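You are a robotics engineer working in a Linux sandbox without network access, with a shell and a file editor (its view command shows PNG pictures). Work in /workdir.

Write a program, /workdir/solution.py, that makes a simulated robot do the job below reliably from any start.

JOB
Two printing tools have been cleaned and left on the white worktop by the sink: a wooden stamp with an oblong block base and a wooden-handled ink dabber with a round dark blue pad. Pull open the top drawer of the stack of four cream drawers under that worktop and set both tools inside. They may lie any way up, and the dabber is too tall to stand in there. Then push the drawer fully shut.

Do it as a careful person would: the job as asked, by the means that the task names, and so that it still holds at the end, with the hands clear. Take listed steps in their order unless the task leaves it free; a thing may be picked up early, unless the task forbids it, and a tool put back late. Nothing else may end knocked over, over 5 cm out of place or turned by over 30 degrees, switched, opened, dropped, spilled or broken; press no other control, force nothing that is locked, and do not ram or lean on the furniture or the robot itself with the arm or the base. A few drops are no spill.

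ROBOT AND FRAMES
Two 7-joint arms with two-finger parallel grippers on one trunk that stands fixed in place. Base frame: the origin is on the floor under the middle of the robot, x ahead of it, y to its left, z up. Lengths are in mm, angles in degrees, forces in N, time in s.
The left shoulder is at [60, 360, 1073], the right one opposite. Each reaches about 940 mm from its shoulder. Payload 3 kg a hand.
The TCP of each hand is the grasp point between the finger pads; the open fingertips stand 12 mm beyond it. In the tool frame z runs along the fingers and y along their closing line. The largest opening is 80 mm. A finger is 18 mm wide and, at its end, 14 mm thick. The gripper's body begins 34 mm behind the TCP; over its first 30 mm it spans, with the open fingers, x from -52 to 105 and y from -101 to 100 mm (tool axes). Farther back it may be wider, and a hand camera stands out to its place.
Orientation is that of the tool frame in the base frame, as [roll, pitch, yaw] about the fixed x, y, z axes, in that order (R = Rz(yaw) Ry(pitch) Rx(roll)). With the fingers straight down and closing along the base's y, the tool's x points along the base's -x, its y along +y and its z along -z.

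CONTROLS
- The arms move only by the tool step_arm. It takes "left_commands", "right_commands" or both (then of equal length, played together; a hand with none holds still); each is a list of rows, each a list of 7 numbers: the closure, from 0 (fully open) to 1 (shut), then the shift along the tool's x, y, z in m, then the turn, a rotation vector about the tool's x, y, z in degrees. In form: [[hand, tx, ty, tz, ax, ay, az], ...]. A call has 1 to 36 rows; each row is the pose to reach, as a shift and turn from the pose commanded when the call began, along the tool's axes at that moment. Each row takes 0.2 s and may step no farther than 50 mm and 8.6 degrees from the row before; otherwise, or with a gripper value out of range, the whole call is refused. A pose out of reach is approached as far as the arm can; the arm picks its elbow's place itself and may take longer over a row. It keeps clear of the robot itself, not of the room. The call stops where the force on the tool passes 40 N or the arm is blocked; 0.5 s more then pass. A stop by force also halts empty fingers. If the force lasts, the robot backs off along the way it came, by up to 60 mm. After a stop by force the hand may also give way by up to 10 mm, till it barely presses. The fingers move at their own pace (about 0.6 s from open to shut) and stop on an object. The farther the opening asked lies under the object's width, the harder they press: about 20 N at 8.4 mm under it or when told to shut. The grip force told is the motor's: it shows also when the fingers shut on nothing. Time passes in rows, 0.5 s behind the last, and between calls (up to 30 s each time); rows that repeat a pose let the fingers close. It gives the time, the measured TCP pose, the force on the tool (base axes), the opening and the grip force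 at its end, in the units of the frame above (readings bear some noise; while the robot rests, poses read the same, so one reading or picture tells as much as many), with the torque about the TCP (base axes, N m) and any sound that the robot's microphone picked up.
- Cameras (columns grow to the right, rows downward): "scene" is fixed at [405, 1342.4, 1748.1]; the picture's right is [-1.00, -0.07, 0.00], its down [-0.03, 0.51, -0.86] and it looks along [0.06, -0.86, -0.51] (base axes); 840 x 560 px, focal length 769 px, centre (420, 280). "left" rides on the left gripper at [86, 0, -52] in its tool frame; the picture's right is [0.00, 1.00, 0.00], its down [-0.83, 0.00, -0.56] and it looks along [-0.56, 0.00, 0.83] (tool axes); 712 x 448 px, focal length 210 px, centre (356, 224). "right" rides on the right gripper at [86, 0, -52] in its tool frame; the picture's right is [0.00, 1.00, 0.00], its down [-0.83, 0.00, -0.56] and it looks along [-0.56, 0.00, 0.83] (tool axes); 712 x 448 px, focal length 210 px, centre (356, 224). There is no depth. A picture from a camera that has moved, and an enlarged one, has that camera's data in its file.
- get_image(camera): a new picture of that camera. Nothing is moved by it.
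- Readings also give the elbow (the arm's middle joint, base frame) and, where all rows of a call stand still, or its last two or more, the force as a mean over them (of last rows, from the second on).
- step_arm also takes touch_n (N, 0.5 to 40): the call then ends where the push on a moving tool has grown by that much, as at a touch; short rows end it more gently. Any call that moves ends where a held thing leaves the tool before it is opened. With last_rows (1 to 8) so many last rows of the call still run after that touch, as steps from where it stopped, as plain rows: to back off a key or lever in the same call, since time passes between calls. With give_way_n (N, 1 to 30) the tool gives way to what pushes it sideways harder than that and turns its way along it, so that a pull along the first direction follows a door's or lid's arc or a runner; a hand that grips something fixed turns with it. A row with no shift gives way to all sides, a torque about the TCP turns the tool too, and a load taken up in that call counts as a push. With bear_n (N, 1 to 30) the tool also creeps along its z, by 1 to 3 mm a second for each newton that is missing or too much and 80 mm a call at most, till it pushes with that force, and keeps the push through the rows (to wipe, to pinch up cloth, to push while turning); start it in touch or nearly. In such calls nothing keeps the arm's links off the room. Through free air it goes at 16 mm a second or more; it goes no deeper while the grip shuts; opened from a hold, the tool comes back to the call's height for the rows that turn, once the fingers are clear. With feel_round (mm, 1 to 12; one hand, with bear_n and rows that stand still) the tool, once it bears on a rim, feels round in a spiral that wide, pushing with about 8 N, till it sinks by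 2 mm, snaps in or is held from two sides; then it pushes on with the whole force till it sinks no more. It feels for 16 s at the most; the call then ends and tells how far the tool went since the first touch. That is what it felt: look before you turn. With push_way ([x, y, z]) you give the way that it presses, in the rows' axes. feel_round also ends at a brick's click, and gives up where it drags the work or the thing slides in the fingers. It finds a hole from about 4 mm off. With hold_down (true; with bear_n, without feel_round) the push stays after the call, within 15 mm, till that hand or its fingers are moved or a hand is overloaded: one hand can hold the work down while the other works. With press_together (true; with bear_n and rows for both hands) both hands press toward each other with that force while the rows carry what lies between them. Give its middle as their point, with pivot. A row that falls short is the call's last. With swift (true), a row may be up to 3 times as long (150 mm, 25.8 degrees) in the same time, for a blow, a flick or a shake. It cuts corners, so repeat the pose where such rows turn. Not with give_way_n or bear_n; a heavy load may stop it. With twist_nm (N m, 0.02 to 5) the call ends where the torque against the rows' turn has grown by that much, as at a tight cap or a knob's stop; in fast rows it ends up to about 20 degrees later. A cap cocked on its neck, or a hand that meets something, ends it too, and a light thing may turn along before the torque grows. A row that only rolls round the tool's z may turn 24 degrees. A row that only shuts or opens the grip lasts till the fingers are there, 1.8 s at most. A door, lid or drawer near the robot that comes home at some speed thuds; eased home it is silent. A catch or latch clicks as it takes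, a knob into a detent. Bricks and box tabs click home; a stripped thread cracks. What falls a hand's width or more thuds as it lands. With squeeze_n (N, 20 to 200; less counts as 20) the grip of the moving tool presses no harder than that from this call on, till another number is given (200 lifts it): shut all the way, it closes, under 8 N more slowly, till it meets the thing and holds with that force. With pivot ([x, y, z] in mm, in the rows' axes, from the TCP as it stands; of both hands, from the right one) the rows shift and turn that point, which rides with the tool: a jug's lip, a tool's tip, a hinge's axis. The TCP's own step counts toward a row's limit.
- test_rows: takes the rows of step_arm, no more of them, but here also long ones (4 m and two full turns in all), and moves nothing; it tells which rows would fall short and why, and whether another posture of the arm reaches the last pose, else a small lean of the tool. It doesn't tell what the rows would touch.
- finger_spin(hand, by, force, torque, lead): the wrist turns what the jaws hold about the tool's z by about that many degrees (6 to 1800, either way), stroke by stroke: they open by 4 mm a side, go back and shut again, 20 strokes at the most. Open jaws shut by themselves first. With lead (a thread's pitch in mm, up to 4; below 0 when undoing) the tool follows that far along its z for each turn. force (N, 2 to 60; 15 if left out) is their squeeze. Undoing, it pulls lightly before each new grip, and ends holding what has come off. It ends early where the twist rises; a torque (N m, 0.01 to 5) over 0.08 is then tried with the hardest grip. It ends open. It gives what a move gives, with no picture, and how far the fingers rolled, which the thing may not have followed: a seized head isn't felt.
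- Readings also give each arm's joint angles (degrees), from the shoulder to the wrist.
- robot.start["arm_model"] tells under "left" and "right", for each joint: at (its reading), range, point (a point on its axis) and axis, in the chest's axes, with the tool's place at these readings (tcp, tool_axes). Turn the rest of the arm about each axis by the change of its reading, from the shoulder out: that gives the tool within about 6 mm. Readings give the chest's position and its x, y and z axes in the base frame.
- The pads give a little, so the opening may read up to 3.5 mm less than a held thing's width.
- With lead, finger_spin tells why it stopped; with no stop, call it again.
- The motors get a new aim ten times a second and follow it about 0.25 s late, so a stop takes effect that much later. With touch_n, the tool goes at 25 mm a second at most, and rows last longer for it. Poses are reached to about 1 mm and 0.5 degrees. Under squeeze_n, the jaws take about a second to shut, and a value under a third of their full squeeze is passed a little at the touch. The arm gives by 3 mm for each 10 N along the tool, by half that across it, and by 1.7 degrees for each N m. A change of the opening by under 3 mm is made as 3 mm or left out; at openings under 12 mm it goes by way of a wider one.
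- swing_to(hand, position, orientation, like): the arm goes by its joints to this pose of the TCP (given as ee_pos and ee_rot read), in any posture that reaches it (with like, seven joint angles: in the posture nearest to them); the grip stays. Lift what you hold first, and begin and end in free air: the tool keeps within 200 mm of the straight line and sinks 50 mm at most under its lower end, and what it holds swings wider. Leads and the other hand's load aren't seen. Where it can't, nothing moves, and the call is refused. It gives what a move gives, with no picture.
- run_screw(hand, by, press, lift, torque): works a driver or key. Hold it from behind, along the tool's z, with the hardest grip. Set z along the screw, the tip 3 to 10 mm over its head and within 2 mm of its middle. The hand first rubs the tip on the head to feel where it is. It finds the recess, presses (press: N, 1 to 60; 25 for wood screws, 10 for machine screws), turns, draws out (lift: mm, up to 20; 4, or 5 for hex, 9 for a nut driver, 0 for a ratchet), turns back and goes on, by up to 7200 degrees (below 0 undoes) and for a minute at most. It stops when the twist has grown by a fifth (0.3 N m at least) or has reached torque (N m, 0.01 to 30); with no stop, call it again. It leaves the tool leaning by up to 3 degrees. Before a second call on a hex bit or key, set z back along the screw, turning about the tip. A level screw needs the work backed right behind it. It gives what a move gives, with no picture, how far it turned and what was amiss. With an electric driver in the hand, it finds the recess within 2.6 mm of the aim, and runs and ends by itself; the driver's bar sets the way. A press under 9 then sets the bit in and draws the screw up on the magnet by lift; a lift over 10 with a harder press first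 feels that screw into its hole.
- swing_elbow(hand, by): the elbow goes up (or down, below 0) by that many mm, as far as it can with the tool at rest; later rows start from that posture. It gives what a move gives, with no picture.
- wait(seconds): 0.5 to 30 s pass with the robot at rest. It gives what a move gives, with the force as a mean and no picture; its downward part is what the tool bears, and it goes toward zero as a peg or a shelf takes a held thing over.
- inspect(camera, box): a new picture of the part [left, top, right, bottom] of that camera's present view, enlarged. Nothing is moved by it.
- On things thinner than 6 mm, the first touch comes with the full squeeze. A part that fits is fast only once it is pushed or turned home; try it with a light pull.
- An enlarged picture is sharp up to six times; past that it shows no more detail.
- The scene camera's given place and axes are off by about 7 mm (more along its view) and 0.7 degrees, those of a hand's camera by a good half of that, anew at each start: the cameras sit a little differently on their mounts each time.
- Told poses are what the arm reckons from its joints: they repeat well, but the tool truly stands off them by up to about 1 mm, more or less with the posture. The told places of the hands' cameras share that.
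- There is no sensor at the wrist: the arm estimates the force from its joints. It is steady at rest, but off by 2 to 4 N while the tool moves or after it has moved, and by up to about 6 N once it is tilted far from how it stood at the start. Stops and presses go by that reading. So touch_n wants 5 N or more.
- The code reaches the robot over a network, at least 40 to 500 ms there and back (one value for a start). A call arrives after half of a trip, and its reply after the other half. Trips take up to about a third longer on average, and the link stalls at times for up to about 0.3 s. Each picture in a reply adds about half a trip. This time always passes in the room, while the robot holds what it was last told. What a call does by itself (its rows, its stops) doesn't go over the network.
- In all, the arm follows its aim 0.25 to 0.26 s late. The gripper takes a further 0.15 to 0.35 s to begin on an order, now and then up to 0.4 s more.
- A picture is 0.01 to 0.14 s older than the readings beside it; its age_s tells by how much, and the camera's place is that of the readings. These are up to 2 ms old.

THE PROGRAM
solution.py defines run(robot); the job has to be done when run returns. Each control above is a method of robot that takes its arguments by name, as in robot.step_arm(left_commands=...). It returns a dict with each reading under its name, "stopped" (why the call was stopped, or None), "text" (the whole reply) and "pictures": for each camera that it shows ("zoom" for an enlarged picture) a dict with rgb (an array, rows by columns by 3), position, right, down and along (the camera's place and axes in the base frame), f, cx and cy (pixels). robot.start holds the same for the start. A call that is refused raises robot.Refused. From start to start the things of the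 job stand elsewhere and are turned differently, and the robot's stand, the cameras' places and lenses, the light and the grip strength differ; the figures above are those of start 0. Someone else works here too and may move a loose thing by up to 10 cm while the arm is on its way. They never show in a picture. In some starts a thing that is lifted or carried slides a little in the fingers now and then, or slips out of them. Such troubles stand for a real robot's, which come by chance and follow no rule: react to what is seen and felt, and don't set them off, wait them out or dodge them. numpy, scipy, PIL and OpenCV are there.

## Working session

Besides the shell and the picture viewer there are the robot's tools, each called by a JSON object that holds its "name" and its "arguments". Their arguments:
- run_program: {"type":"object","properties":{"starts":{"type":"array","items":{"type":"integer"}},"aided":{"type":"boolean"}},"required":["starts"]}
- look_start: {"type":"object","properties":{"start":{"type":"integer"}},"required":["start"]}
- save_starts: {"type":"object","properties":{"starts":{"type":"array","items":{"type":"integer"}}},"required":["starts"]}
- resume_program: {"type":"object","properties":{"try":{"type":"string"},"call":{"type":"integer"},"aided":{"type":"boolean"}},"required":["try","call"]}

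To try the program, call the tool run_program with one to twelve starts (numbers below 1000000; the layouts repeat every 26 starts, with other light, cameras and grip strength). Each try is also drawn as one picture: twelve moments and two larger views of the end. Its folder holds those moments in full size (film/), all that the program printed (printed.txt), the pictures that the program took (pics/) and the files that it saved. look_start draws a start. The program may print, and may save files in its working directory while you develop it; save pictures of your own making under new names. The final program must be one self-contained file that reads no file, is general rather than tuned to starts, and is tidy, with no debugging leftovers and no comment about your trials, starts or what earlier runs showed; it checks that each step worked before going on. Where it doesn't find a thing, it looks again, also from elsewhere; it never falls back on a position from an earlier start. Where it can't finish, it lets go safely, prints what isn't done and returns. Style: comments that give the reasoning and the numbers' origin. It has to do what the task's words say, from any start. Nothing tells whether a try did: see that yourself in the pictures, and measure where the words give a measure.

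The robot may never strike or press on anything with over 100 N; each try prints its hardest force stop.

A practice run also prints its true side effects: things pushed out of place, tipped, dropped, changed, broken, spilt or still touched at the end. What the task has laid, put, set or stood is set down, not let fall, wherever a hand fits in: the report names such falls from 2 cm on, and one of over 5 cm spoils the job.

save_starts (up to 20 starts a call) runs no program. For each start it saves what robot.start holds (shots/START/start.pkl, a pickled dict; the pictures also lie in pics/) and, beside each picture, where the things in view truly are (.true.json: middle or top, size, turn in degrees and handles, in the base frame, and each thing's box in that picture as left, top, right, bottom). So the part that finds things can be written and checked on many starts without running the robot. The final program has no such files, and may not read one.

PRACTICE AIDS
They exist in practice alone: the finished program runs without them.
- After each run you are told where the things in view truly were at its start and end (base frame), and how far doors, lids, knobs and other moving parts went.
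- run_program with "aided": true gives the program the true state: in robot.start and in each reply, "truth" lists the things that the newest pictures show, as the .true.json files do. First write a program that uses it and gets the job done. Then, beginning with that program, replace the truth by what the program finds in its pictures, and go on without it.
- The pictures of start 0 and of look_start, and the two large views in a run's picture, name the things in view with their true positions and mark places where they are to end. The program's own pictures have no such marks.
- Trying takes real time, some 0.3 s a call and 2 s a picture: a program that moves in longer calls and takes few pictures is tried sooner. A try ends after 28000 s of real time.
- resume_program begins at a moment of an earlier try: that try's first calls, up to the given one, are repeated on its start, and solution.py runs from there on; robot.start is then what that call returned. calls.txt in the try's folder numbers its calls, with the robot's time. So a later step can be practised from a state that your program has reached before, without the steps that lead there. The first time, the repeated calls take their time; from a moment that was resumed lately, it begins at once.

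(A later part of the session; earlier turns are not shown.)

```bash
cd /workdir; ls; wc -l src/*.py dev/*; cat build.sh; cat src/10_base.py src/20_vision.py
```

```text
__pycache__
build.sh
dev
pics
runs
shots
solution.py
src
start0
summ.py
    114 src/10_base.py
    270 src/20_vision.py
    163 src/30_model.py
    116 src/40_hand.py
    478 src/50_job.py
   7226 dev/a.png
   6420 dev/above.png
   6306 dev/b.png
     20 dev/e1.py
     33 dev/e2.py
   6385 dev/front.png
     31 dev/geo.py
      3 dev/lg.sh
     75 dev/lib0.py
     39 dev/o1.txt
     39 dev/o2.txt
     89 dev/offs.pkl
     14 dev/sheet.py
     30 dev/t1.py
     22 dev/t2.py
     17 dev/t3.py
     50 dev/t4.py
     26 dev/t5.py
     70 dev/tail.py
     25 dev/tb.py
     25 dev/tb2.py
      6 dev/tb3.py
     21 dev/tm.py
     32 dev/tp1.py
     40 dev/tp2.py
     13 dev/tp3.py
     14 dev/tp4.py
     25 dev/tv.py
     17 dev/tv2.py
     18 dev/tv3.py
     14 dev/tv4.py
  28286 total
#!/bin/sh
cd /workdir; cat src/*.py > solution.py; [ "$1" = final ] || cat dev/tail.py >> solution.py; python -m py_compile solution.py
"""Put the stamp and the ink dabber into the top drawer by the sink, and shut it.

The hand cameras find the cabinet by the outline of its worktop and the tools by their
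silhouettes. Every motion is picked from a list of candidates by trying it on a model of the
arms and the room first. One hand works at a time while the other is parked.
Lengths are in mm, angles in degrees, forces in N.
"""
import copy
import itertools
from collections import namedtuple

import cv2
import numpy as np
from scipy.ndimage import map_coordinates
from scipy.spatial.distance import cdist
from scipy.spatial.transform import Rotation

X, Y, Z = np.eye(3)
SIDES = ("left", "right")

# The furniture, measured in pictures, in the cabinet's frame: its origin is on the floor under
# the middle of the shut top drawer's bar, x runs into the cabinet, y to the left, z up.
TOP_Z, TOP_UNDER_Z = 910, 880           # the worktop's faces
TOP_FRONT, TOP_BACK, TOP_END = -3, 596, -262
BASIN_X, BASIN_Y = (129, 480), (358, 830)
BAR_Z, BAR_THICK = 805, 12              # its posts stand at y = +-80
PANEL_X, PANEL_Y, PANEL_Z = (32, 50), 240, (732, 877)       # the drawer's front
BOX_FRONT, BOX_Y, BOX_WALL = 62, 200, 12                    # the inside of the drawer's box
FLOOR_Z, RIM_Z = 768, 845


class Trouble(Exception):
    """A step did not work out; the text says which and how."""


# --------------------------------------------------------------------------------- geometry

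def unit(vector):
    return np.asarray(vector, float) / np.linalg.norm(vector)


def turn(axis, degrees):
    return Rotation.from_rotvec(np.asarray(axis, float) * degrees, degrees=True).as_matrix()


class Pose(namedtuple("Pose", "p R")):
    """A place and a rotation matrix. Poses chain with @ and map points by a call."""

    def __matmul__(self, other):
        return Pose(self(other.p), self.R @ other.R)

    def __call__(self, points):
        return np.asarray(points, float) @ self.R.T + self.p

    def inverse(self):
        return Pose(-self.R.T @ self.p, self.R.T)

    def shifted(self, by):
        return Pose(self.p + by, self.R)

    def backed(self, by):
        """The hand drawn back along its fingers."""
        return self.shifted(-by * self.R[:, 2])


def flat_pose(x, y, yaw):
    return Pose(np.array([x, y, 0.0]), turn(Z, yaw))


def bearing(vector):
    return np.degrees(np.arctan2(vector[1], vector[0]))


def wrapped(degrees):
    return (degrees + 180) % 360 - 180


def pointing(heading, tilt):
    """Fingers down, then tilted toward the heading; the hand's camera is on the near side."""
    return turn(Z, heading) @ turn(Y, 180 - tilt)


def between(start, way, step, angle):
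    """Poses along straight lines through the way, at most a step and an angle apart."""
    poses = []
    for end in way:
        spin = Rotation.from_matrix(start.R.T @ end.R).as_rotvec(degrees=True)
        count = max(1, int(np.ceil(max(np.linalg.norm(end.p - start.p) / step, np.linalg.norm(spin) / angle))))
        poses += [Pose(start.p + (end.p - start.p) * k / count, start.R @ turn(spin, k / count))
                  for k in range(1, count + 1)]
        start = end
    return poses


def grid(*axes):
    return np.stack(np.meshgrid(*axes, indexing="ij"), -1).reshape(-1, len(axes)).astype(float)


def climb(score, start, steps, halvings):
    """Pattern search for the highest score. Returns the place and its score."""
    best, steps = np.array(start, float), np.array(steps, float)
    top = score(best)
    moves = [m for m in np.vstack([np.diag(steps), -np.diag(steps)]) if m.any()]
    for scale in 0.5 ** np.arange(halvings + 1):
        gained = True
        while gained:
            gained = False
            for move in moves:
                value = score(best + move * scale)
                if value > top:
                    best, top, gained = best + move * scale, value, True
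    return best, top


# ----------------------------------------------------------------------------------- seeing

# A hand camera's nominal place, and the tip edge and outer edge of each black pad on the side
# that faces it, with the fingers open (tool frame; means over many pictures).
CAMERA_MOUNT = np.array([86.5, 0.0, -51.7])
PAD_EDGES = [((9, 39 * s, 9.5), (9, 49.5 * s, 9.5), (0, 0, 1)) for s in (-1, 1)] + \
            [((9, 49.5 * s, 9.5), (9, 49.5 * s, -5.5), (0, s, 0)) for s in (-1, 1)]


def edge_samples(edges, pitch):
    """Points along edges (from, to, normal toward the bright side), and their normals."""
    points, normals = [], []
    for a, b, normal in edges:
        a, b = np.array(a, float), np.array(b, float)
        count = int(np.linalg.norm(b - a) / pitch)
        points += [a + (b - a) * (k + 0.5) / count for k in range(count)]
        normals += [normal] * count
    return np.array(points), np.array(normals, float)


def ramp(value, low, high):
    return np.clip((value - low) / (high - low), 0, 1)


class View:
    """A picture with its camera. Pixels are array indices; `seen` is 0 where the hand hides the room."""

    def __init__(self, picture, position=None):
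        self.rgb = np.asarray(picture["rgb"], np.float32)
        axes = np.column_stack([picture["right"], picture["down"], picture["along"]])
        self.camera = Pose(np.array(picture["position"] if position is None else position, float), axes)
        self.f, self.centre = picture["f"], np.array([picture["cx"], picture["cy"]]) - 0.5
        self.seen = np.ones(self.rgb.shape[:2], np.float32)
        # Logarithms turn light and colour cast into offsets. In blue, white stands out best
        # from the cream fronts and the brown floor.
        self.log = np.log(cv2.GaussianBlur(self.rgb, (0, 0), 0.7) + 10)
        self.blue = np.ascontiguousarray(self.log[..., 2])
        # Worktop and walls are the coolest quarter of any picture; cream is 0.16 warmer.
        warm = self.log[..., 0] - self.blue
        self.white = 1 - ramp(warm - np.percentile(warm, 25), 0.06, 0.13)

    def project(self, points):
        local = (points - self.camera.p) @ self.camera.R
        return self.centre + self.f * local[..., :2] / np.maximum(local[..., 2:], 1e-3)

    def on_level(self, pixels, z):
        """Where the pixels' rays meet a level plane (far away where they don't)."""
        flat = (pixels - self.centre) / self.f
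        rays = np.concatenate([flat, np.ones_like(flat[..., :1])], -1) @ self.camera.R.T
        return self.camera.p + rays * (z - self.camera.p[2]) / np.minimum(rays[..., 2:], -1e-3)

    def sample(self, image, points):
        pixels = self.project(points)
        return map_coordinates(image, [pixels[..., 1], pixels[..., 0]], order=1)

    def contrast(self, points, across):
        """How much brighter it is at points + across than at points - across: -1 to 1, 0 if unseen."""
        ends = np.stack([points + across, points - across])
        bright, dark = self.sample(self.blue, ends)
        return np.tanh(2 * (bright - dark)) * (self.sample(self.seen, ends).min(0) > 0.99)

    def hide_hand(self, tool, gap):
        """Blank out the gripper's body and fingers, each with some mm to spare."""
        parts = [grid((-25, 25), (-105, 105), (-55, -31))]
        for s in (-1, 1):
            pad = grid((-11, 11), s * (gap / 2 + np.array([-3, 17])), (-8, 13))
            root = grid((-13, 13), s * (gap / 2 + np.array([6, 32])), (-34,))
            parts += [pad, np.vstack([root, grid((-11, 11), s * (gap / 2 + np.array([4, 18])), (-6,))])]
        for part in parts:
            cv2.fillConvexPoly(self.seen, cv2.convexHull(self.project(tool(part)).astype(np.int32)), 0)


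def find_mount(picture, tool):
    """Where the hand's camera really sits (tool frame), by the open pads in its picture; None if unclear.

    The mount is off by about 3 mm each way, a third of a pad's width. Matching the pads takes
    that error out right where it matters, at the fingertips."""
    view = View(picture, tool(CAMERA_MOUNT))
    points, normals = edge_samples(PAD_EDGES, 1.5)
    offset = np.zeros(3)
    for step, count, reach in ((1.5, 8, 1.3), (0.5, 4, 0.8), (0.15, 4, 0.6)):
        tries = offset + step * grid(*[np.arange(-count, count + 1)] * 3)
        scores = view.contrast(tool(points - tries[:, None]), reach * normals @ tool.R.T).mean(1)
        offset = tries[scores.argmax()]
    return CAMERA_MOUNT + offset if scores.max() > 0.5 else None


def outline_scores(views, edges, places, yaw, reach):
    """Summed contrast along level edges of the cabinet, for each place (x, y) of its origin."""
    points, normals = edge_samples(edges, 20)
    outer = (points[:, 0] == TOP_FRONT) | (points[:, 1] == TOP_END)
    rotation = turn(Z, yaw)
    points, normals = points @ rotation.T + np.insert(places, 2, 0, axis=-1)[..., None, :], normals @ rotation.T
    total = 0
    for view in views:
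        # Seen from outside, the slab's shaded side shows too, so both of its edges count.
        facing = outer & (((points - view.camera.p) * normals).sum(-1) > 0)
        lower = points - facing[..., None] * (TOP_Z - TOP_UNDER_Z) * Z
        step = (view.contrast(points, reach * normals) + view.contrast(lower, reach * normals)) / 2
        # The cabinet's foot is a long edge as well, but it has no white beside it.
        total = total + (step * view.sample(view.white, points + 2 * reach * normals)).sum(-1)
    return total


FRONT_EDGE = [((TOP_FRONT, TOP_END, TOP_Z), (TOP_FRONT, BASIN_Y[1], TOP_Z), X)]
END_EDGE = [((TOP_FRONT, TOP_END, TOP_Z), (TOP_BACK, TOP_END, TOP_Z), Y)]
BASIN_EDGES = [((BASIN_X[0], BASIN_Y[0] + 40, TOP_Z), (BASIN_X[0], BASIN_Y[1] - 40, TOP_Z), -X)] + \
              [((BASIN_X[0] + 40, y, TOP_Z), (BASIN_X[1] - 40, y, TOP_Z), n) for y, n in zip(BASIN_Y, (-Y, Y))]
OUTLINE = FRONT_EDGE + END_EDGE + BASIN_EDGES


def find_cabinet(views):
    """The cabinet's frame from the worktop's front edge, its end and the basin; None if unclear."""
    # Long edges ahead of the robot are candidates for the front; the rest of the outline
    # settles which one it is and where along it the drawers are.
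    endless = [((TOP_FRONT, -900, TOP_Z), (TOP_FRONT, 900, TOP_Z), X)]
    distances, yaws = np.arange(200, 900, 6.0), np.arange(-90, 90, 1.0)
    lines = np.array([outline_scores(views, endless, np.outer(distances, turn(Z, yaw)[:2, 0]), yaw, 6) for yaw in yaws])
    found = []
    for _ in range(6):
        i, j = np.unravel_index(lines.argmax(), lines.shape)
        lines[max(i - 4, 0):i + 5, max(j - 3, 0):j + 4] = -np.inf
        places = flat_pose(0, 0, yaws[i])(grid([distances[j]], np.arange(-800, 800, 5), [0]))[:, :2]
        best = [*places[outline_scores(views, OUTLINE, places, yaws[i], 8).argmax()], yaws[i]]
        for reach in (6, 3):
            best, score = climb(lambda c: outline_scores(views, OUTLINE, c[:2], c[2], reach), best, (3, 3, 0.4), 3)
        found.append((score, tuple(best)))
    best = np.array(max(found)[1])
    front, rest = (outline_scores(views, e, best[:2], best[2], 6) for e in (FRONT_EDGE, END_EDGE + BASIN_EDGES))
    # A clear edge scores nearly 1 for each 20 mm, so this asks for some 30 cm of each kind.
    return flat_pose(*best) if min(front, rest) > 15 else None


def lathe(*profile):
    """Points round a turned part, from its (height, radius) pairs."""
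    angles = np.radians(np.arange(0, 360, 22.5))
    return np.array([(r * np.cos(a), r * np.sin(a), z) for z, r in profile for a in angles])


WOOD, BLUE = 1, 2

# The tools, measured in close-ups, standing on z = 0. parts: convex pieces with their colours.
# rests: the turns from upright in which one can lie still. balls: (x, y, z, radius) that fill it.
# holds: heights on the handle and tilts of the hand for taking it as it stands, the best first.
# More tilt reaches farther but brings the camera down to the surface, so it needs a higher hold.
# The dabber is taken at a slant so that a turn of the wrist lays it down.
Shape = namedtuple("Shape", "name parts rests balls holds")
DABBER = Shape("ink dabber",
               [(lathe((0, 16.5), (10, 22.5), (23, 9)), BLUE), (lathe((23, 8), (72, 8)), WOOD),
                (lathe((72, 8), (85, 13), (95, 3)), WOOD)],
               [np.eye(3), turn(Y, 98)],
               np.array([(x, y, 10, 10) for x, y in ((14, 0), (-14, 0), (0, 14), (0, -14))]
                        + [(0, 0, z, 10) for z in (30, 45, 60)] + [(0, 0, 83, 13)], float),
               [(60, 45), (80, 48), (80, 60), (80, 30)])
STAMP = Shape("stamp",
              [(np.vstack([grid((-27, 27), (-11, 11), [0]), grid((-30, 30), (-14, 14), (2, 20.5))]), WOOD),
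               (lathe((20, 8), (45, 6)), WOOD), (lathe((45, 6), (59, 11.5), (70, 4)), WOOD)],
              [np.eye(3), turn(X, 93), turn(Y, 90), turn(Y, 116.6)],
              np.array([(x, y, 10, 10) for x in (-23, 0, 23) for y in (-7, 7)]
                       + [(0, 0, 35, 9), (0, 0, 58, 12.5)], float),
              [(49, 15), (49, 30), (49, 0), (57, 45), (61, 53)])
TOOLS = (STAMP, DABBER)


def corners(shape):
    return np.vstack([points for points, _ in shape.parts])


def resting(shape, rotation, x, y, level):
    """The pose of a tool so turned, on a level, with the middle of its axis over (x, y)."""
    points = corners(shape)
    middle = rotation[:, 2] * points[:, 2].max() / 2
    return Pose(np.array([x - middle[0], y - middle[1], level - (points @ rotation[2]).min()]), rotation)


def colour_maps(view, white_points):
    """How wooden and how dark blue each pixel is (0 to 1), against the white at those points."""
    seen = white_points[view.sample(view.seen, white_points) > 0.99]
    white = [np.median(view.sample(view.log[..., c], seen) if len(seen) > 20 else view.log[..., c]) for c in range(3)]
    red, green, blue = np.moveaxis(view.log - np.float32(white), -1, 0)
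    warm = red - blue
    # In these logarithms the wood has red 0.9 over blue, with green about half way between;
    # the red bottle's green is as low as its blue. The pad is dark with blue 0.4 over red, or
    # less where it is close to black.
    wood = ramp(warm, 0.3, 0.6) * ramp((green - blue) / np.maximum(warm, 0.1), 0.15, 0.3)
    return wood * view.seen, ramp(-warm - green / 10, 0.15, 0.3) * ramp(-green, 0.5, 0.9) * view.seen


class Patch:
    """The colour maps of a view round one place, at about a pixel per mm, to lay silhouettes on."""
    SIZE = 260

    def __init__(self, view, maps, place):
        self.view, self.middle = view, view.project(place)
        self.zoom = np.linalg.norm(place - view.camera.p) / view.f * (unit(place - view.camera.p) @ view.camera.R[:, 2]) ** 1.5
        warp = np.column_stack([np.eye(2) * self.zoom, self.SIZE / 2 - self.middle * self.zoom])
        self.seen, self.wood, self.blue = (cv2.warpAffine(m, warp, (self.SIZE, self.SIZE)) for m in (view.seen, *maps))
        self.gain = {WOOD: 2 * self.wood - self.seen, BLUE: 2 * self.blue - self.seen}

    def draw(self, shape, pose):
        labels = np.zeros((self.SIZE, self.SIZE), np.uint8)
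        parts = [(pose(points), colour) for points, colour in shape.parts]
        for points, colour in sorted(parts, key=lambda part: -np.linalg.norm(part[0].mean(0) - self.view.camera.p)):
            pixels = np.clip((self.view.project(points) - self.middle) * self.zoom + self.SIZE / 2, -1e4, 1e4)
            cv2.fillConvexPoly(labels, cv2.convexHull((pixels * 16).astype(np.int32)), colour, shift=4)
        return labels

    def score(self, shape, pose):
        labels = self.draw(shape, pose)
        return sum(float(gain[labels == colour].sum()) for colour, gain in self.gain.items())

    def overlap(self, shape, pose):
        """Pixels that agree, and pixels that either the silhouette or the colours close round it claim."""
        labels = self.draw(shape, pose)
        rim = (cv2.dilate(labels, np.ones((17, 17))) > 0) & (labels == 0)
        agree = self.wood[labels == WOOD].sum() + self.blue[labels == BLUE].sum()
        return np.array([agree, self.seen[labels > 0].sum() + (self.wood + self.blue)[rim].sum()])


# A level on which a tool may be: its height, and its x and y ranges in the cabinet's frame.
Surface = namedtuple("Surface", "z x y")
WORKTOP = Surface(TOP_Z, (TOP_FRONT, TOP_BACK), (TOP_END, BASIN_Y[0]))
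Sighting = namedtuple("Sighting", "shape pose upright level match")


def covers(surface, points, spare=0):
    return ((points[..., 0] > surface.x[0] - spare) & (points[..., 0] < surface.x[1] + spare)
            & (points[..., 1] > surface.y[0] - spare) & (points[..., 1] < surface.y[1] + spare))


def find_tool(shape, views, cabinet, surface, before=None):
    """The best fit of a tool's silhouette, in any way that it can rest, to the colours seen on a surface."""
    whites = cabinet(grid(np.linspace(*surface.x, 16), np.linspace(*surface.y, 16), [surface.z]))
    maps = [colour_maps(view, whites) for view in views]
    blobs = [[before.pose(corners(shape)[:, 2].max() / 2 * Z)]] if before else []
    for view, (wood, blue) in zip(views, maps):
        mask = cv2.morphologyEx((wood + blue > 0.5).astype(np.uint8), cv2.MORPH_CLOSE, np.ones((5, 5)))
        count, labels, stats, middles = cv2.connectedComponentsWithStats(mask)
        for k in range(1, count):
            # The blob's middle may be on a tool's foot, half way up or on its knob.
            places = [view.on_level(middles[k], surface.z + height) for height in (30, 10, 55)]
            area = stats[k, cv2.CC_STAT_AREA] * ((places[0] - view.camera.p) @ view.camera.R[:, 2] / view.f) ** 2
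            # A tool shows 1000 to 3000 square mm; parts of it may be hidden, or both may overlap.
            if (300 < area < 20000 and covers(surface, cabinet.inverse()(places[0]), 60)
                    and wood[labels == k].mean() > 0.2 and all(np.linalg.norm(places[0] - b[0]) > 25 for b in blobs)):
                blobs.append(places)
    best = None
    for places in blobs:
        patches = [Patch(view, m, places[0]) for view, m in zip(views, maps) if (places[0] - view.camera.p) @ view.camera.R[:, 2] > 50]
        for rest in shape.rests if patches else ():
            upright = rest[2, 2] > 0.99

            def posed(c):
                return resting(shape, turn(Z, c[2]) @ rest, c[0], c[1], surface.z)

            def score(c):
                return sum(patch.score(shape, posed(c)) for patch in patches)

            yaws = range(0, 360, 30) if not upright else range(0, 180, 45) if shape is STAMP else [0]
            spin = 15 * (len(yaws) > 1)
            rough = [climb(score, (*place[:2], yaw), (16, 16, 0), 1) for yaw in yaws for place in places[:3 if upright else 1]]
            fits = [climb(score, c, (6, 6, spin), 4) for c, _ in sorted(rough, key=lambda r: -r[1])[:2]]
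            pose = posed(max(fits, key=lambda fit: fit[1])[0])
            agree, claimed = sum(patch.overlap(shape, pose) for patch in patches)
            # The added area keeps a tool that is mostly hidden from matching on a few pixels.
            match = agree / (claimed + 100)
            if covers(surface, cabinet.inverse()(pose(30 * Z)), 10) and (best is None or match > best.match):
                best = Sighting(shape, pose, upright, surface.z, match)
    return best if best and best.match > 0.5 else None
```

```bash
cd /workdir; cat src/30_model.py src/40_hand.py
```

```text
# ------------------------------------------------------------------- the arms and the room

def stuffed(x, y, z, radius):
    """Balls (x, y, z, radius) that fill a box given by its ranges."""
    axes = [np.linspace(min(r) + radius, max(r) - radius, int(np.ceil(np.ptp(r) / radius / 2))) for r in (x, y, z)]
    return np.insert(grid(*axes), 3, radius, axis=1)


def moved(pose, balls):
    return np.column_stack([pose(balls[:, :3]), balls[:, 3]])


# The hand in its tool frame, measured with the other hand's camera: body, plug, camera,
# camera stalk, flange and the last link. The left finger is given as when shut.
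HAND = np.vstack([stuffed((-21, 21), (-102, 102), (-64, -34), 9), stuffed((-31, 31), (-102, 102), (-108, -64), 14),
                  stuffed((-56, -30), (-17, 17), (-86, -47), 9),
                  [(x, y, z, 7) for x, z in ((85, -60), (95, -55), (104, -67), (92, -75)) for y in (-10, 10)],
                  np.linspace((40, 0, -93, 10), (80, 0, -76, 10), 3),
                  np.insert(lathe((-120, 35))[::2], 3, 13, axis=1), np.linspace((0, 0, -160, 50), (0, 0, -255, 52), 4)])
FINGER = np.vstack([stuffed((-9, 9), (0, 14), (-8, 12), 5), stuffed((-12, 12), (5, 29), (-34, -8), 8)])


class Arm:
    """One arm's kinematics, from the model that the robot tells."""

    def __init__(self, start, side):
        model = start["arm_model"][side]
        chest = Pose(np.array(start["chest position"]), np.array(start["chest axes"]).T)
        self.at, (self.low, self.high) = np.array(model["at"]), np.array(model["range"]).T
        self.points = chest(model["point"])
        self.shoulder = self.points[1]
        self.axes = np.array([chest.R @ unit(axis) for axis in model["axis"]])
        self.crosses = np.array([np.cross(np.eye(3), axis) for axis in self.axes])
        self.tool = chest @ Pose(np.array(model["tcp"]), Rotation.from_matrix(np.array(model["tool_axes"]).T).as_matrix())

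    def chain(self, joints):
        """The tool's pose, and a point on each joint's axis with that axis."""
        angles = np.radians(joints - self.at)[:, None, None]
        turns = np.eye(3) + np.sin(angles) * self.crosses + (1 - np.cos(angles)) * self.crosses @ self.crosses
        shift, rotation, points, axes = np.zeros(3), np.eye(3), [], []
        for point, axis, own in zip(self.points, self.axes, turns):
            points.append(rotation @ point + shift)
            axes.append(rotation @ axis)
            rotation = rotation @ own
            shift = points[-1] - rotation @ point
        return Pose(shift, rotation) @ self.tool, np.array(points), np.array(axes)

    def solve(self, pose, joints):
        """Joint angles for a pose, by damped least squares from the given ones; None if out of reach."""
        for _ in range(30):
            tool, points, axes = self.chain(joints)
            # 300 mm weigh as much as a radian.
            error = np.r_[(pose.p - tool.p) / 300, Rotation.from_matrix(pose.R @ tool.R.T).as_rotvec()]
            if np.abs(error).max() < 0.004:
                return joints
            jacobian = np.vstack([np.cross(axes, tool.p - points).T / 300, axes.T])
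            step = np.degrees(jacobian.T @ np.linalg.solve(jacobian @ jacobian.T + 0.003 * np.eye(6), error))
            joints = np.clip(joints + step * min(1, 20 / np.abs(step).max()), self.low + 3, self.high - 3)
        return None

    def slack(self, joints):
        """Degrees to the nearest joint's end. The elbow's last ones, before the arm is straight, count half."""
        return min(*(joints - self.low), *(self.high - joints), (joints[3] - 22) / 2)

    def balls(self, joints, gap):
        """Balls that fill the arm and the hand, from the upper arm on."""
        tool, points, axes = self.chain(joints)
        shoulder, upper, elbow, wrist = points[1:5]
        links = [(shoulder + (upper - shoulder) * k, 75) for k in (0.6, 1)]
        # The forearm runs along the fifth axis, which passes the elbow at 82 mm.
        forearm = axes[4] * ((elbow - wrist) @ axes[4])
        links += [(wrist + forearm * k, radius) for k, radius in ((0.25, 85), (0.45, 80), (0.65, 70), (0.85, 70))]
        links += [(elbow + 45 * s * axes[3], 70) for s in (-1, 1)] + [(wrist + 50 * s * axes[5], 60) for s in (-1, 0, 1)]
        finger = FINGER + (0, gap / 2, 0, 0)
        return np.vstack([[(*p, r) for p, r in links], moved(tool, np.vstack([HAND, finger, finger * (1, -1, 1, 1)]))])


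def box_clearance(balls, boxes):
    """The least distance from the balls to boxes that are given by their x, y and z ranges."""
    outside = np.maximum(np.maximum(boxes[:, :, 0] - balls[:, None, :3], balls[:, None, :3] - boxes[:, :, 1]), 0)
    return (np.sqrt((outside ** 2).sum(-1)).min(1) - balls[:, 3]).min()


# The robot's own platform, arm bases and mast (base frame).
TRUNK = np.array([((-180, 170), (-495, 495), (0, 740)), ((-60, 150), (275, 445), (740, 1040)),
                  ((-60, 150), (-445, -275), (740, 1040)), ((-200, -120), (-40, 40), (740, 2000))], float)
# Cabinet frame: the worktop, the cabinet, its lower bars, its doors' bars, the back wall, the
# side wall with its board, the rail on it, the strip along the back where bottle and tap stand.
FURNITURE = np.array([((TOP_FRONT, TOP_BACK), (TOP_END, 2000), (TOP_UNDER_Z, TOP_Z)),
                      ((PANEL_X[1], TOP_BACK), (TOP_END, 2000), (0, TOP_UNDER_Z)),
                      ((-6, PANEL_X[1]), (TOP_END, 2000), (0, PANEL_Z[0] - 60)),
                      ((-6, PANEL_X[1]), (PANEL_Y + 30, 2000), (0, TOP_UNDER_Z)),
                      ((TOP_BACK, 2000), (-2000, 2000), (0, 3000)), ((-150, 2000), (-2000, -545), (0, 3000)),
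                      ((-120, 320), (-560, -480), (900, 1000)), ((468, TOP_BACK), (TOP_END, 2000), (TOP_Z, 1150))], float)


def drawer_boxes(opening):
    """The drawer's front and the box's floor, front wall and side walls, pulled out that far."""
    outer, length = BOX_Y + BOX_WALL, (PANEL_X[1], 560)
    boxes = np.array([(PANEL_X, (-PANEL_Y, PANEL_Y), PANEL_Z), (length, (-outer, outer), (PANEL_Z[0], FLOOR_Z)),
                      ((PANEL_X[1], BOX_FRONT), (-outer, outer), (FLOOR_Z, RIM_Z)),
                      (length, (-outer, -BOX_Y), (FLOOR_Z, RIM_Z)), (length, (BOX_Y, outer), (FLOOR_Z, RIM_Z))], float)
    boxes[:, 0] -= opening
    return boxes


class Room:
    """What a moving arm has to keep off: the trunk, the furniture, and balls for all else."""

    def __init__(self, cabinet, opening, things):
        self.inward, self.things = cabinet.inverse(), things
        self.boxes = np.vstack([FURNITURE, drawer_boxes(opening)])

    def clearance(self, balls):
        loose = cdist(balls[:, :3], self.things[:, :3]) - balls[:, 3:] - self.things[:, 3]
        return min(box_clearance(balls, TRUNK), box_clearance(moved(self.inward, balls), self.boxes), loose.min())


class Trial:
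    """A motion tried on the model, with its least clearance and its least slack in a joint."""

    def __init__(self, arm, joints):
        # More than 15 mm or 20 degrees to spare makes a motion no better.
        self.arm, self.joints, self.clearance, self.slack = arm, joints, 15, 20

    def __bool__(self):
        return bool(self.clearance > 0 and self.slack > 4)

    @property
    def merit(self):
        return self.clearance + self.slack / 2

    @property
    def pose(self):
        return self.arm.chain(self.joints)[0]

    def visit(self, joints, room, gap, margin=0):
        if joints is None:
            self.slack = 0
        else:
            self.joints, self.slack = joints, min(self.slack, self.arm.slack(joints))
            self.clearance = min(self.clearance, room.clearance(self.arm.balls(joints, gap)) - margin)

    def line(self, way, room, gap, load=None):
        """This motion, then straight lines through the poses. The load is balls in the tool frame."""
        more = copy.copy(self)
        for pose in between(self.pose, way, 25, 10) if self else ():
            more.visit(self.arm.solve(pose, more.joints), room, gap)
            if load is not None:
                more.clearance = min(more.clearance, room.clearance(moved(pose, load)))
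            if not more:
                break
        return more

    def swing(self, joints, room, gap):
        """This motion, then all joints at once. A swing is fast, so it gets 20 mm more room."""
        more = copy.copy(self)
        for step in np.linspace(self.joints, joints, 16)[1:]:
            if more:
                more.visit(step, room, gap, 20)
        return more


# ---------------------------------------------------------------------------------- the hands

OPEN = 80
CRUISE_Z = 1120     # a hand this high, camera and all, passes over the standing tools


def raised(pose, z):
    return pose.shifted(max(z - pose.p[2], 0) * Z)


class Hand:
    """One arm of the real robot. Rows count from the commanded pose, so that is kept as `aim`."""

    def __init__(self, robot, side):
        self.robot, self.side, self.arm = robot, side, Arm(robot.start, side)
        self.sign = 1 if side == "left" else -1
        self.read(robot.start)
        self.aim, self.closure, self.mount, self.home = self.pose, 0.0, None, self.joints

    def read(self, reply):
        rotation = Rotation.from_euler("xyz", reply[f"{self.side}_ee_rot"], degrees=True).as_matrix()
        self.pose = Pose(np.array(reply[f"{self.side}_ee_pos"], float), rotation)
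        self.joints, self.gap = np.array(reply[f"{self.side}_joint angles"], float), reply[f"{self.side}_finger_gap"]
        self.heard_click = "heard: click" in reply["text"]

    def order(self, control, **arguments):
        try:
            return getattr(self.robot, control)(**arguments)
        except self.robot.Refused as refusal:
            raise Trouble(f"{control} was refused for the {self.side} hand ({refusal})") from None

    def trial(self):
        return Trial(self.arm, self.joints)

    def rows(self, poses):
        steps = [self.aim.inverse() @ pose for pose in poses]
        rows = [np.r_[self.closure, s.p / 1000, Rotation.from_matrix(s.R).as_rotvec(degrees=True)] for s in steps]
        return {f"{self.side}_commands": np.array(rows).tolist()}

    def reaches(self, way):
        """Whether the robot itself finds the way within reach and clear of its body."""
        reply = self.order("test_rows", **self.rows(between(self.aim, way, 45, 8)[:36]))
        return "fall short: row" not in reply["text"]

    def play(self, poses, **options):
        """Run rows. True if they ended at the touch asked for; any other early end is trouble."""
        for k in range(0, len(poses), 36):
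            reply = self.order("step_arm", **self.rows(poses[k:k + 36]), **options)
            self.read(reply)
            self.aim = poses[k:k + 36][-1]
            if reply["stopped"] or ("out of reach" in reply["text"] and np.linalg.norm(self.pose.p - self.aim.p) > 4):
                self.aim = self.pose
                if "as much as was asked" in (reply["stopped"] or ""):
                    return True
                raise Trouble(f"the {self.side} hand stopped early ({reply['stopped'] or 'out of reach'})")
        return False

    def move(self, way, step=35):
        """Straight lines; a row's rest at each corner keeps the arm from cutting it."""
        poses = []
        for start, end in zip([self.aim, *way], way):
            poses += between(start, [end], step, 7) + [end]
        self.play(poses)

    def feel(self, way, force):
        """Go slowly till the push has grown by that force. True if it has."""
        return self.play(between(self.aim, way, 4, 2), touch_n=force)

    def back_out(self, way):
        """Go back to the start of a way, from wherever on it the hand is."""
        corners = np.array([pose.p for pose in way])
        apart = np.linalg.norm(corners - self.pose.p, axis=1)
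        detours = apart[:-1] + apart[1:] - np.linalg.norm(np.diff(corners, axis=0), axis=1)
        self.move(way[detours.argmin()::-1], step=25)

    def rise(self):
        """Go up to cruising height; an arm that is too short for that draws in as it goes."""
        if self.aim.p[2] < CRUISE_Z - 5:
            inward = unit((self.arm.shoulder - self.aim.p) * (1, 1, 0))
            ways = [[raised(self.aim, CRUISE_Z).shifted(draw * inward)] for draw in (0, 40, 80)]
            self.move(next((way for way in ways if self.reaches(way)), ways[-1]), step=20)

    def swing(self, joints):
        """Go by the joints, in legs so short that swing_to has no cause to leave the way that was tried."""
        legs = int(np.abs(joints - self.joints).max() // 50) + 1
        for stop in np.linspace(self.joints, joints, legs + 1)[1:]:
            pose = self.arm.chain(stop)[0]
            orientation = Rotation.from_matrix(pose.R).as_euler("xyz", degrees=True)
            reply = self.order("swing_to", hand=self.side, position=pose.p.tolist(), orientation=orientation.tolist(),
                               like=stop.tolist())
            self.read(reply)
            self.aim = self.pose
            if reply["stopped"] or np.linalg.norm(self.pose.p - pose.p) > 20:
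                raise Trouble(f"the {self.side} arm did not finish its swing ({reply['stopped']})")

    def set_gap(self, gap):
        """Open the fingers that far; at 0 they hold with 40 N, which wood and steel bear well."""
        if self.closure != 1 - gap / OPEN:
            self.closure = 1 - gap / OPEN
            self.play([self.aim] * 3, squeeze_n=40)

    @property
    def holds(self):
        """Bar and handles are 12 to 27 mm thick, and the pads give by up to 3.5 mm."""
        return self.closure == 1 and 7 < self.gap < 35

    def look(self, picture=None):
        if picture is None:
            picture = self.order("get_image", camera=self.side)["pictures"][self.side]
        if self.mount is None and self.gap > OPEN - 2:
            self.mount = find_mount(picture, self.pose)
        view = View(picture, self.pose(CAMERA_MOUNT if self.mount is None else self.mount))
        view.hide_hand(self.pose, self.gap)
        return view
```

```bash
cd /workdir; sed -n 1,260p src/50_job.py
```

```text
# ------------------------------------------------------------------------------------ the job

# 300 mm leave room to lean the hand while it lays the dabber down; under 230 mm it no longer
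# fits between the worktop and the drawer's front.
OPENINGS = (230, 250, 275, 300)
BAR_GAP = 34        # the fingers' opening round the bar
HANDLE_Z = 50       # both tools have their handle this far over their foot
# Joint angles from which the search for a posture at the bar starts: elbow up, wrist flipped,
# since only then can the fingers point level so far below the shoulder.
BAR_POSTURES = np.array([(45, 45, 5, 115, -135, 70, 70), (25, 50, 35, 115, -135, 90, 60)], float)

# How a hand takes the bar: its place along the bar, its slant to the side and its last pitch.
BarGrip = namedtuple("BarGrip", "hand along slant pitch")
# A way to slide the drawer: the grip, the joint angles from which to go in, the opening to reach.
Slide = namedtuple("Slide", "merit grip gate opening")
# A way to take a tool: the hand, the tool's sighting, the grasp, and that motion as tried.
Pick = namedtuple("Pick", "merit hand seen grasp trial")
# A way to set a held tool down: to just over the surface, then on to where the hand lets go.
Setting = namedtuple("Setting", "merit way release")


def ranked(plans):
    return sorted(plans, key=lambda plan: -plan[0])


class Job:
    def __init__(self, robot):
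        self.robot = robot
        self.hands = [Hand(robot, side) for side in SIDES]
        self.cabinet = None
        self.opening = 0        # how far out the hand last felt the drawer's bar
        self.shut_at = None     # the same reading at the first grip, when it was shut
        self.drawer_shut = True
        self.tools = {}         # the latest sighting of each tool, by name

    # The room and the ways through it.

    def other(self, hand):
        return self.hands[hand is self.hands[0]]

    def room(self, hand, opening=None, without=None):
        """The room as a hand meets it: with the other arm at home, and it and the tools padded.

        Tools in the drawer ride with it, so they are left out where its opening is given."""
        other = self.other(hand)
        # The robot won't take one arm nearer than some 60 mm to the other, whose shoulder counts too.
        things = [np.vstack([other.arm.balls(other.home, OPEN), (*other.arm.shoulder, 85)]) + (0, 0, 0, 62)]
        things += [moved(seen.pose, seen.shape.balls) + (0, 0, 0, 6)
                   for seen in self.tools.values() if seen.shape is not without and (opening is None or seen.level == TOP_Z)]
        return Room(self.cabinet, self.opening if opening is None else opening, np.vstack(things))

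    def facing(self, x, y, z, tilt, heading=0):
        """A pose of the hand, given in the cabinet's frame."""
        return self.cabinet @ Pose(np.array([x, y, z], float), pointing(heading, tilt))

    def choose_homes(self):
        """Park each arm high and near its own shoulder, off the walls and out of the other's way."""
        for hand in self.hands:
            room, plans = self.room(hand), []
            for x, y in itertools.product((330, 290), (400, 340, 280)):
                way = [Pose(np.array([x, hand.sign * y, 1280.0]), pointing(0, 0))]
                trial = hand.trial().line(way, room, OPEN)
                if trial:
                    spare = min(room.clearance(hand.arm.balls(trial.joints, OPEN)), 110)
                    plans.append((trial.merit + spare / 2 + (x + y) / 10, way))
            if not plans:
                raise Trouble(f"there is no free way to park the {hand.side} arm")
            hand.move(ranked(plans)[0][1])
            hand.home = hand.joints

    def send_home(self, hand):
        """Swing home, so that the arm has the same posture each time; first go higher if need be."""
        if np.abs(hand.joints - hand.home).max() < 10:
            return
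        hand.rise()
        room, home = self.room(hand), hand.arm.chain(hand.home)[0]
        for way in ([], [raised(hand.aim, 1200)], [raised(hand.aim, 1200), home]):
            if hand.trial().line(way, room, OPEN).swing(hand.home, room, OPEN):
                try:
                    hand.move(way)
                    return hand.swing(hand.home)
                except Trouble as trouble:
                    print(f"Trying another way home: {trouble}.")
        if not hand.trial().line([home], room, OPEN):
            raise Trouble(f"there is no free way home for the {hand.side} arm")
        hand.move([home])

    def park(self):
        for hand in self.hands:
            self.send_home(hand)

    # Looking.

    def view_from(self, poses):
        """A picture from the easiest of those poses, by either hand; a hand that is out goes on."""
        plans = []
        for hand, pose in itertools.product(self.hands, poses):
            trial = hand.trial().line([pose], self.room(hand), OPEN)
            if trial:
                plans.append((trial.merit - np.linalg.norm(pose.p - hand.pose.p) / 100, hand, pose))
        if not plans:
            return None
        _, hand, pose = ranked(plans)[0]
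        self.send_home(self.other(hand))
        hand.move([pose])
        return hand.look()

    def views(self, surface):
        """Pictures of the worktop or of the open drawer's floor: from over its middle, then from each side."""
        if surface is WORKTOP:
            ys, z, leans = (30, -110, 170), 1170, ((100, 5), (100, 20), (40, 15))
        else:
            ys, z, leans = (0, -90, 90), CRUISE_Z, ((-90, -10), (-110, 0))
        for y in ys:
            view = self.view_from([self.facing(x, y, z, tilt) for x, tilt in leans])
            if view:
                yield view

    def drawer_floor(self):
        """The part of it that shows; from in front one sees some 60 mm in under the worktop."""
        return Surface(FLOOR_Z, (BOX_FRONT - self.opening, 60), (-BOX_Y, BOX_Y))

    def search(self, shapes, surface, views):
        """Look for tools on a surface, in one view after the other. Returns those not seen."""
        for view in views if shapes else ():
            sightings = [find_tool(shape, [view], self.cabinet, surface) for shape in shapes]
            self.tools.update({seen.shape.name: seen for seen in sightings if seen})
            shapes = [shape for shape, seen in zip(shapes, sightings) if not seen]
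            if not shapes:
                break
        return shapes

    def find_the_things(self):
        views = [hand.look(self.robot.start["pictures"][hand.side]) for hand in self.hands]
        self.cabinet = find_cabinet(views)
        # Straight up and then back is free wherever the hands start, and widens their view.
        for shift in (80 * Z, -80 * X):
            if self.cabinet is None:
                for hand in self.hands:
                    hand.move([hand.aim.shifted(shift)])
                    hand.home = hand.joints
                views += [hand.look() for hand in self.hands]
                self.cabinet = find_cabinet(views)
        if self.cabinet is None:
            raise Trouble("the worktop was not found")
        self.choose_homes()
        # From over the worktop its edge stands against the floor, and the tools are in view.
        closer = self.views(WORKTOP)
        first = list(itertools.islice(closer, 1))
        self.cabinet = find_cabinet(views + first * 2) or self.cabinet
        if len(self.search(TOOLS, WORKTOP, itertools.chain(first, closer, views))) == len(TOOLS):
            raise Trouble("neither tool was found on the worktop")

    # The drawer.

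    def bar_pose(self, grip, opening):
        """The hand on the bar, a finger above and one below, its camera to the arm's own side.

        It starts nearly level, under the worktop's edge, and rolls up round the bar on the way
        out, which lifts it over the robot's platform; past 44 degrees it would meet the front."""
        sign = grip.hand.sign
        level = turn(Z, sign * grip.slant) @ np.column_stack([sign * Y, sign * Z, X])
        pitch = np.clip(10 + opening / 5, 10, grip.pitch)
        return self.cabinet @ Pose(np.array([-opening, sign * grip.along, BAR_Z]), turn(Y, pitch) @ level)

    def way_off_bar(self, grip, opening):
        """From the bar back, up past the drawer's front and to the gate, where the arm may swing.

        A hand that is across the robot's middle rises toward it, away from the other shoulder."""
        clear, sign = self.bar_pose(grip, opening).backed(55), grip.hand.sign
        aside = sign * np.clip(-sign * clear.p[1], 0, 130) * self.cabinet.R[:, 1]
        return [clear, raised(clear, 1000).shifted(aside), self.bar_pose(grip, 140).shifted(290 * Z + aside / 2)]

    def way_to_bar(self, grip):
        return self.way_off_bar(grip, self.opening)[::-1] + [self.bar_pose(grip, self.opening)]

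    def way_of_slide(self, grip, end):
        return [self.bar_pose(grip, opening) for opening in np.linspace(self.opening, end, 9)[1:]]

    def try_slide(self, trial, grip, start, end):
        """The trial, then the drawer slid from one opening to another; its front has to miss the robot too."""
        for opening in np.linspace(start, end, int(abs(end - start) // 20) + 2)[1:]:
            trial = trial.line([self.bar_pose(grip, opening)], self.room(grip.hand, opening), BAR_THICK)
            front = moved(self.cabinet, stuffed(*drawer_boxes(opening)[0], 9))
            trial.clearance = min(trial.clearance, box_clearance(front, TRUNK) - 10)
            if not trial:
                break
        return trial

    def plan_slides(self, ends):
        """Ways to slide the drawer from where it is to one of those openings, the best first."""
        plans = []
        for hand, along, slant, pitch, posture in itertools.product(self.hands, (0, -40, 40), (0, -10), (30, 44), BAR_POSTURES):
            grip, room = BarGrip(hand, along, slant, pitch), self.room(hand, self.opening)
            # The shut drawer is the hardest place to reach, so the gate's posture is worked out from there.
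            joints = hand.arm.solve(self.bar_pose(grip, 0), posture)
            if joints is None:
                continue
            gate = self.try_slide(Trial(hand.arm, joints), grip, 0, self.opening)
            gate = gate.line(self.way_off_bar(grip, self.opening), room, BAR_GAP)
            if not gate:
                continue
            # Then all of it is tried in the order in which the arm will do it.
            entry = Trial(hand.arm, hand.home).swing(gate.joints, room, BAR_GAP).line(self.way_to_bar(grip), room, BAR_GAP)
            for start, end in zip([self.opening, *ends], ends):
                entry, room = self.try_slide(entry, grip, start, end), self.room(hand, end)
                whole = entry.line(self.way_off_bar(grip, end), room, BAR_GAP).swing(hand.home, room, BAR_GAP)
                if whole:
                    plans.append(Slide(end / 4 + whole.merit - abs(along) / 40, grip, gate.joints, end))
        return ranked(plans)

    def take_bar(self, grip):
        hand = grip.hand
        # The pads are 18 mm long, so a bar that they miss lies at least 12 mm farther in.
        for deeper in (0, 12, 24):
            touched = hand.feel([self.bar_pose(grip, self.opening - deeper)], 10)
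            if touched:
                # The bar has met the hand's root, or the tips the front: it lies nearer than thought.
                hand.move([hand.aim.backed(20)], step=10)
            hand.set_gap(0)
            if hand.holds:
                self.opening = -self.cabinet.inverse()(hand.pose.p)[0]
                return
            hand.set_gap(BAR_GAP)
            if touched:
                break
        raise Trouble("the drawer's bar was not caught")

    def slide(self, plan):
        """Take the bar, slide the drawer as planned, let go and go home."""
        grip, hand, end = plan.grip, plan.grip.hand, plan.opening
        hand.set_gap(BAR_GAP)
        hand.swing(plan.gate)
        if np.abs(hand.joints - plan.gate).max() > 15:
            raise Trouble(f"the {hand.side} arm came to its gate in another posture")
        try:
            hand.move(self.way_to_bar(grip)[:-1])
            self.take_bar(grip)
            if self.shut_at is None:
                self.shut_at = self.opening
            self.drawer_shut = False
            # The robot keeps its own distance from its platform, so ask how far it will go.
            while end > OPENINGS[0] and not hand.reaches(self.way_of_slide(grip, end) + self.way_off_bar(grip, end)[:2]):
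                end -= 10
            try:
                # The runners take 5 N and the catch up to 15 N, so more is a stop. To be sure of
                # meeting the one at shut, aim past it.
                stopped = hand.feel(self.way_of_slide(grip, end or self.shut_at - 10), 25 if end else 15)
            finally:
                self.opening = max(-self.cabinet.inverse()(hand.pose.p)[0], self.shut_at)
                # The bar's place between the pads differs by some mm from grip to grip.
                home = end == 0 and self.opening < self.shut_at + 8
                self.drawer_shut = home and hand.heard_click
            self.drawer_shut = self.drawer_shut or (home and stopped and hand.holds)
        finally:
            hand.set_gap(BAR_GAP)
            hand.back_out(self.way_to_bar(grip))

    def work_drawer(self, ends, done):
        """Slide the drawer toward one of those openings till it is done, with another grip each time."""
```

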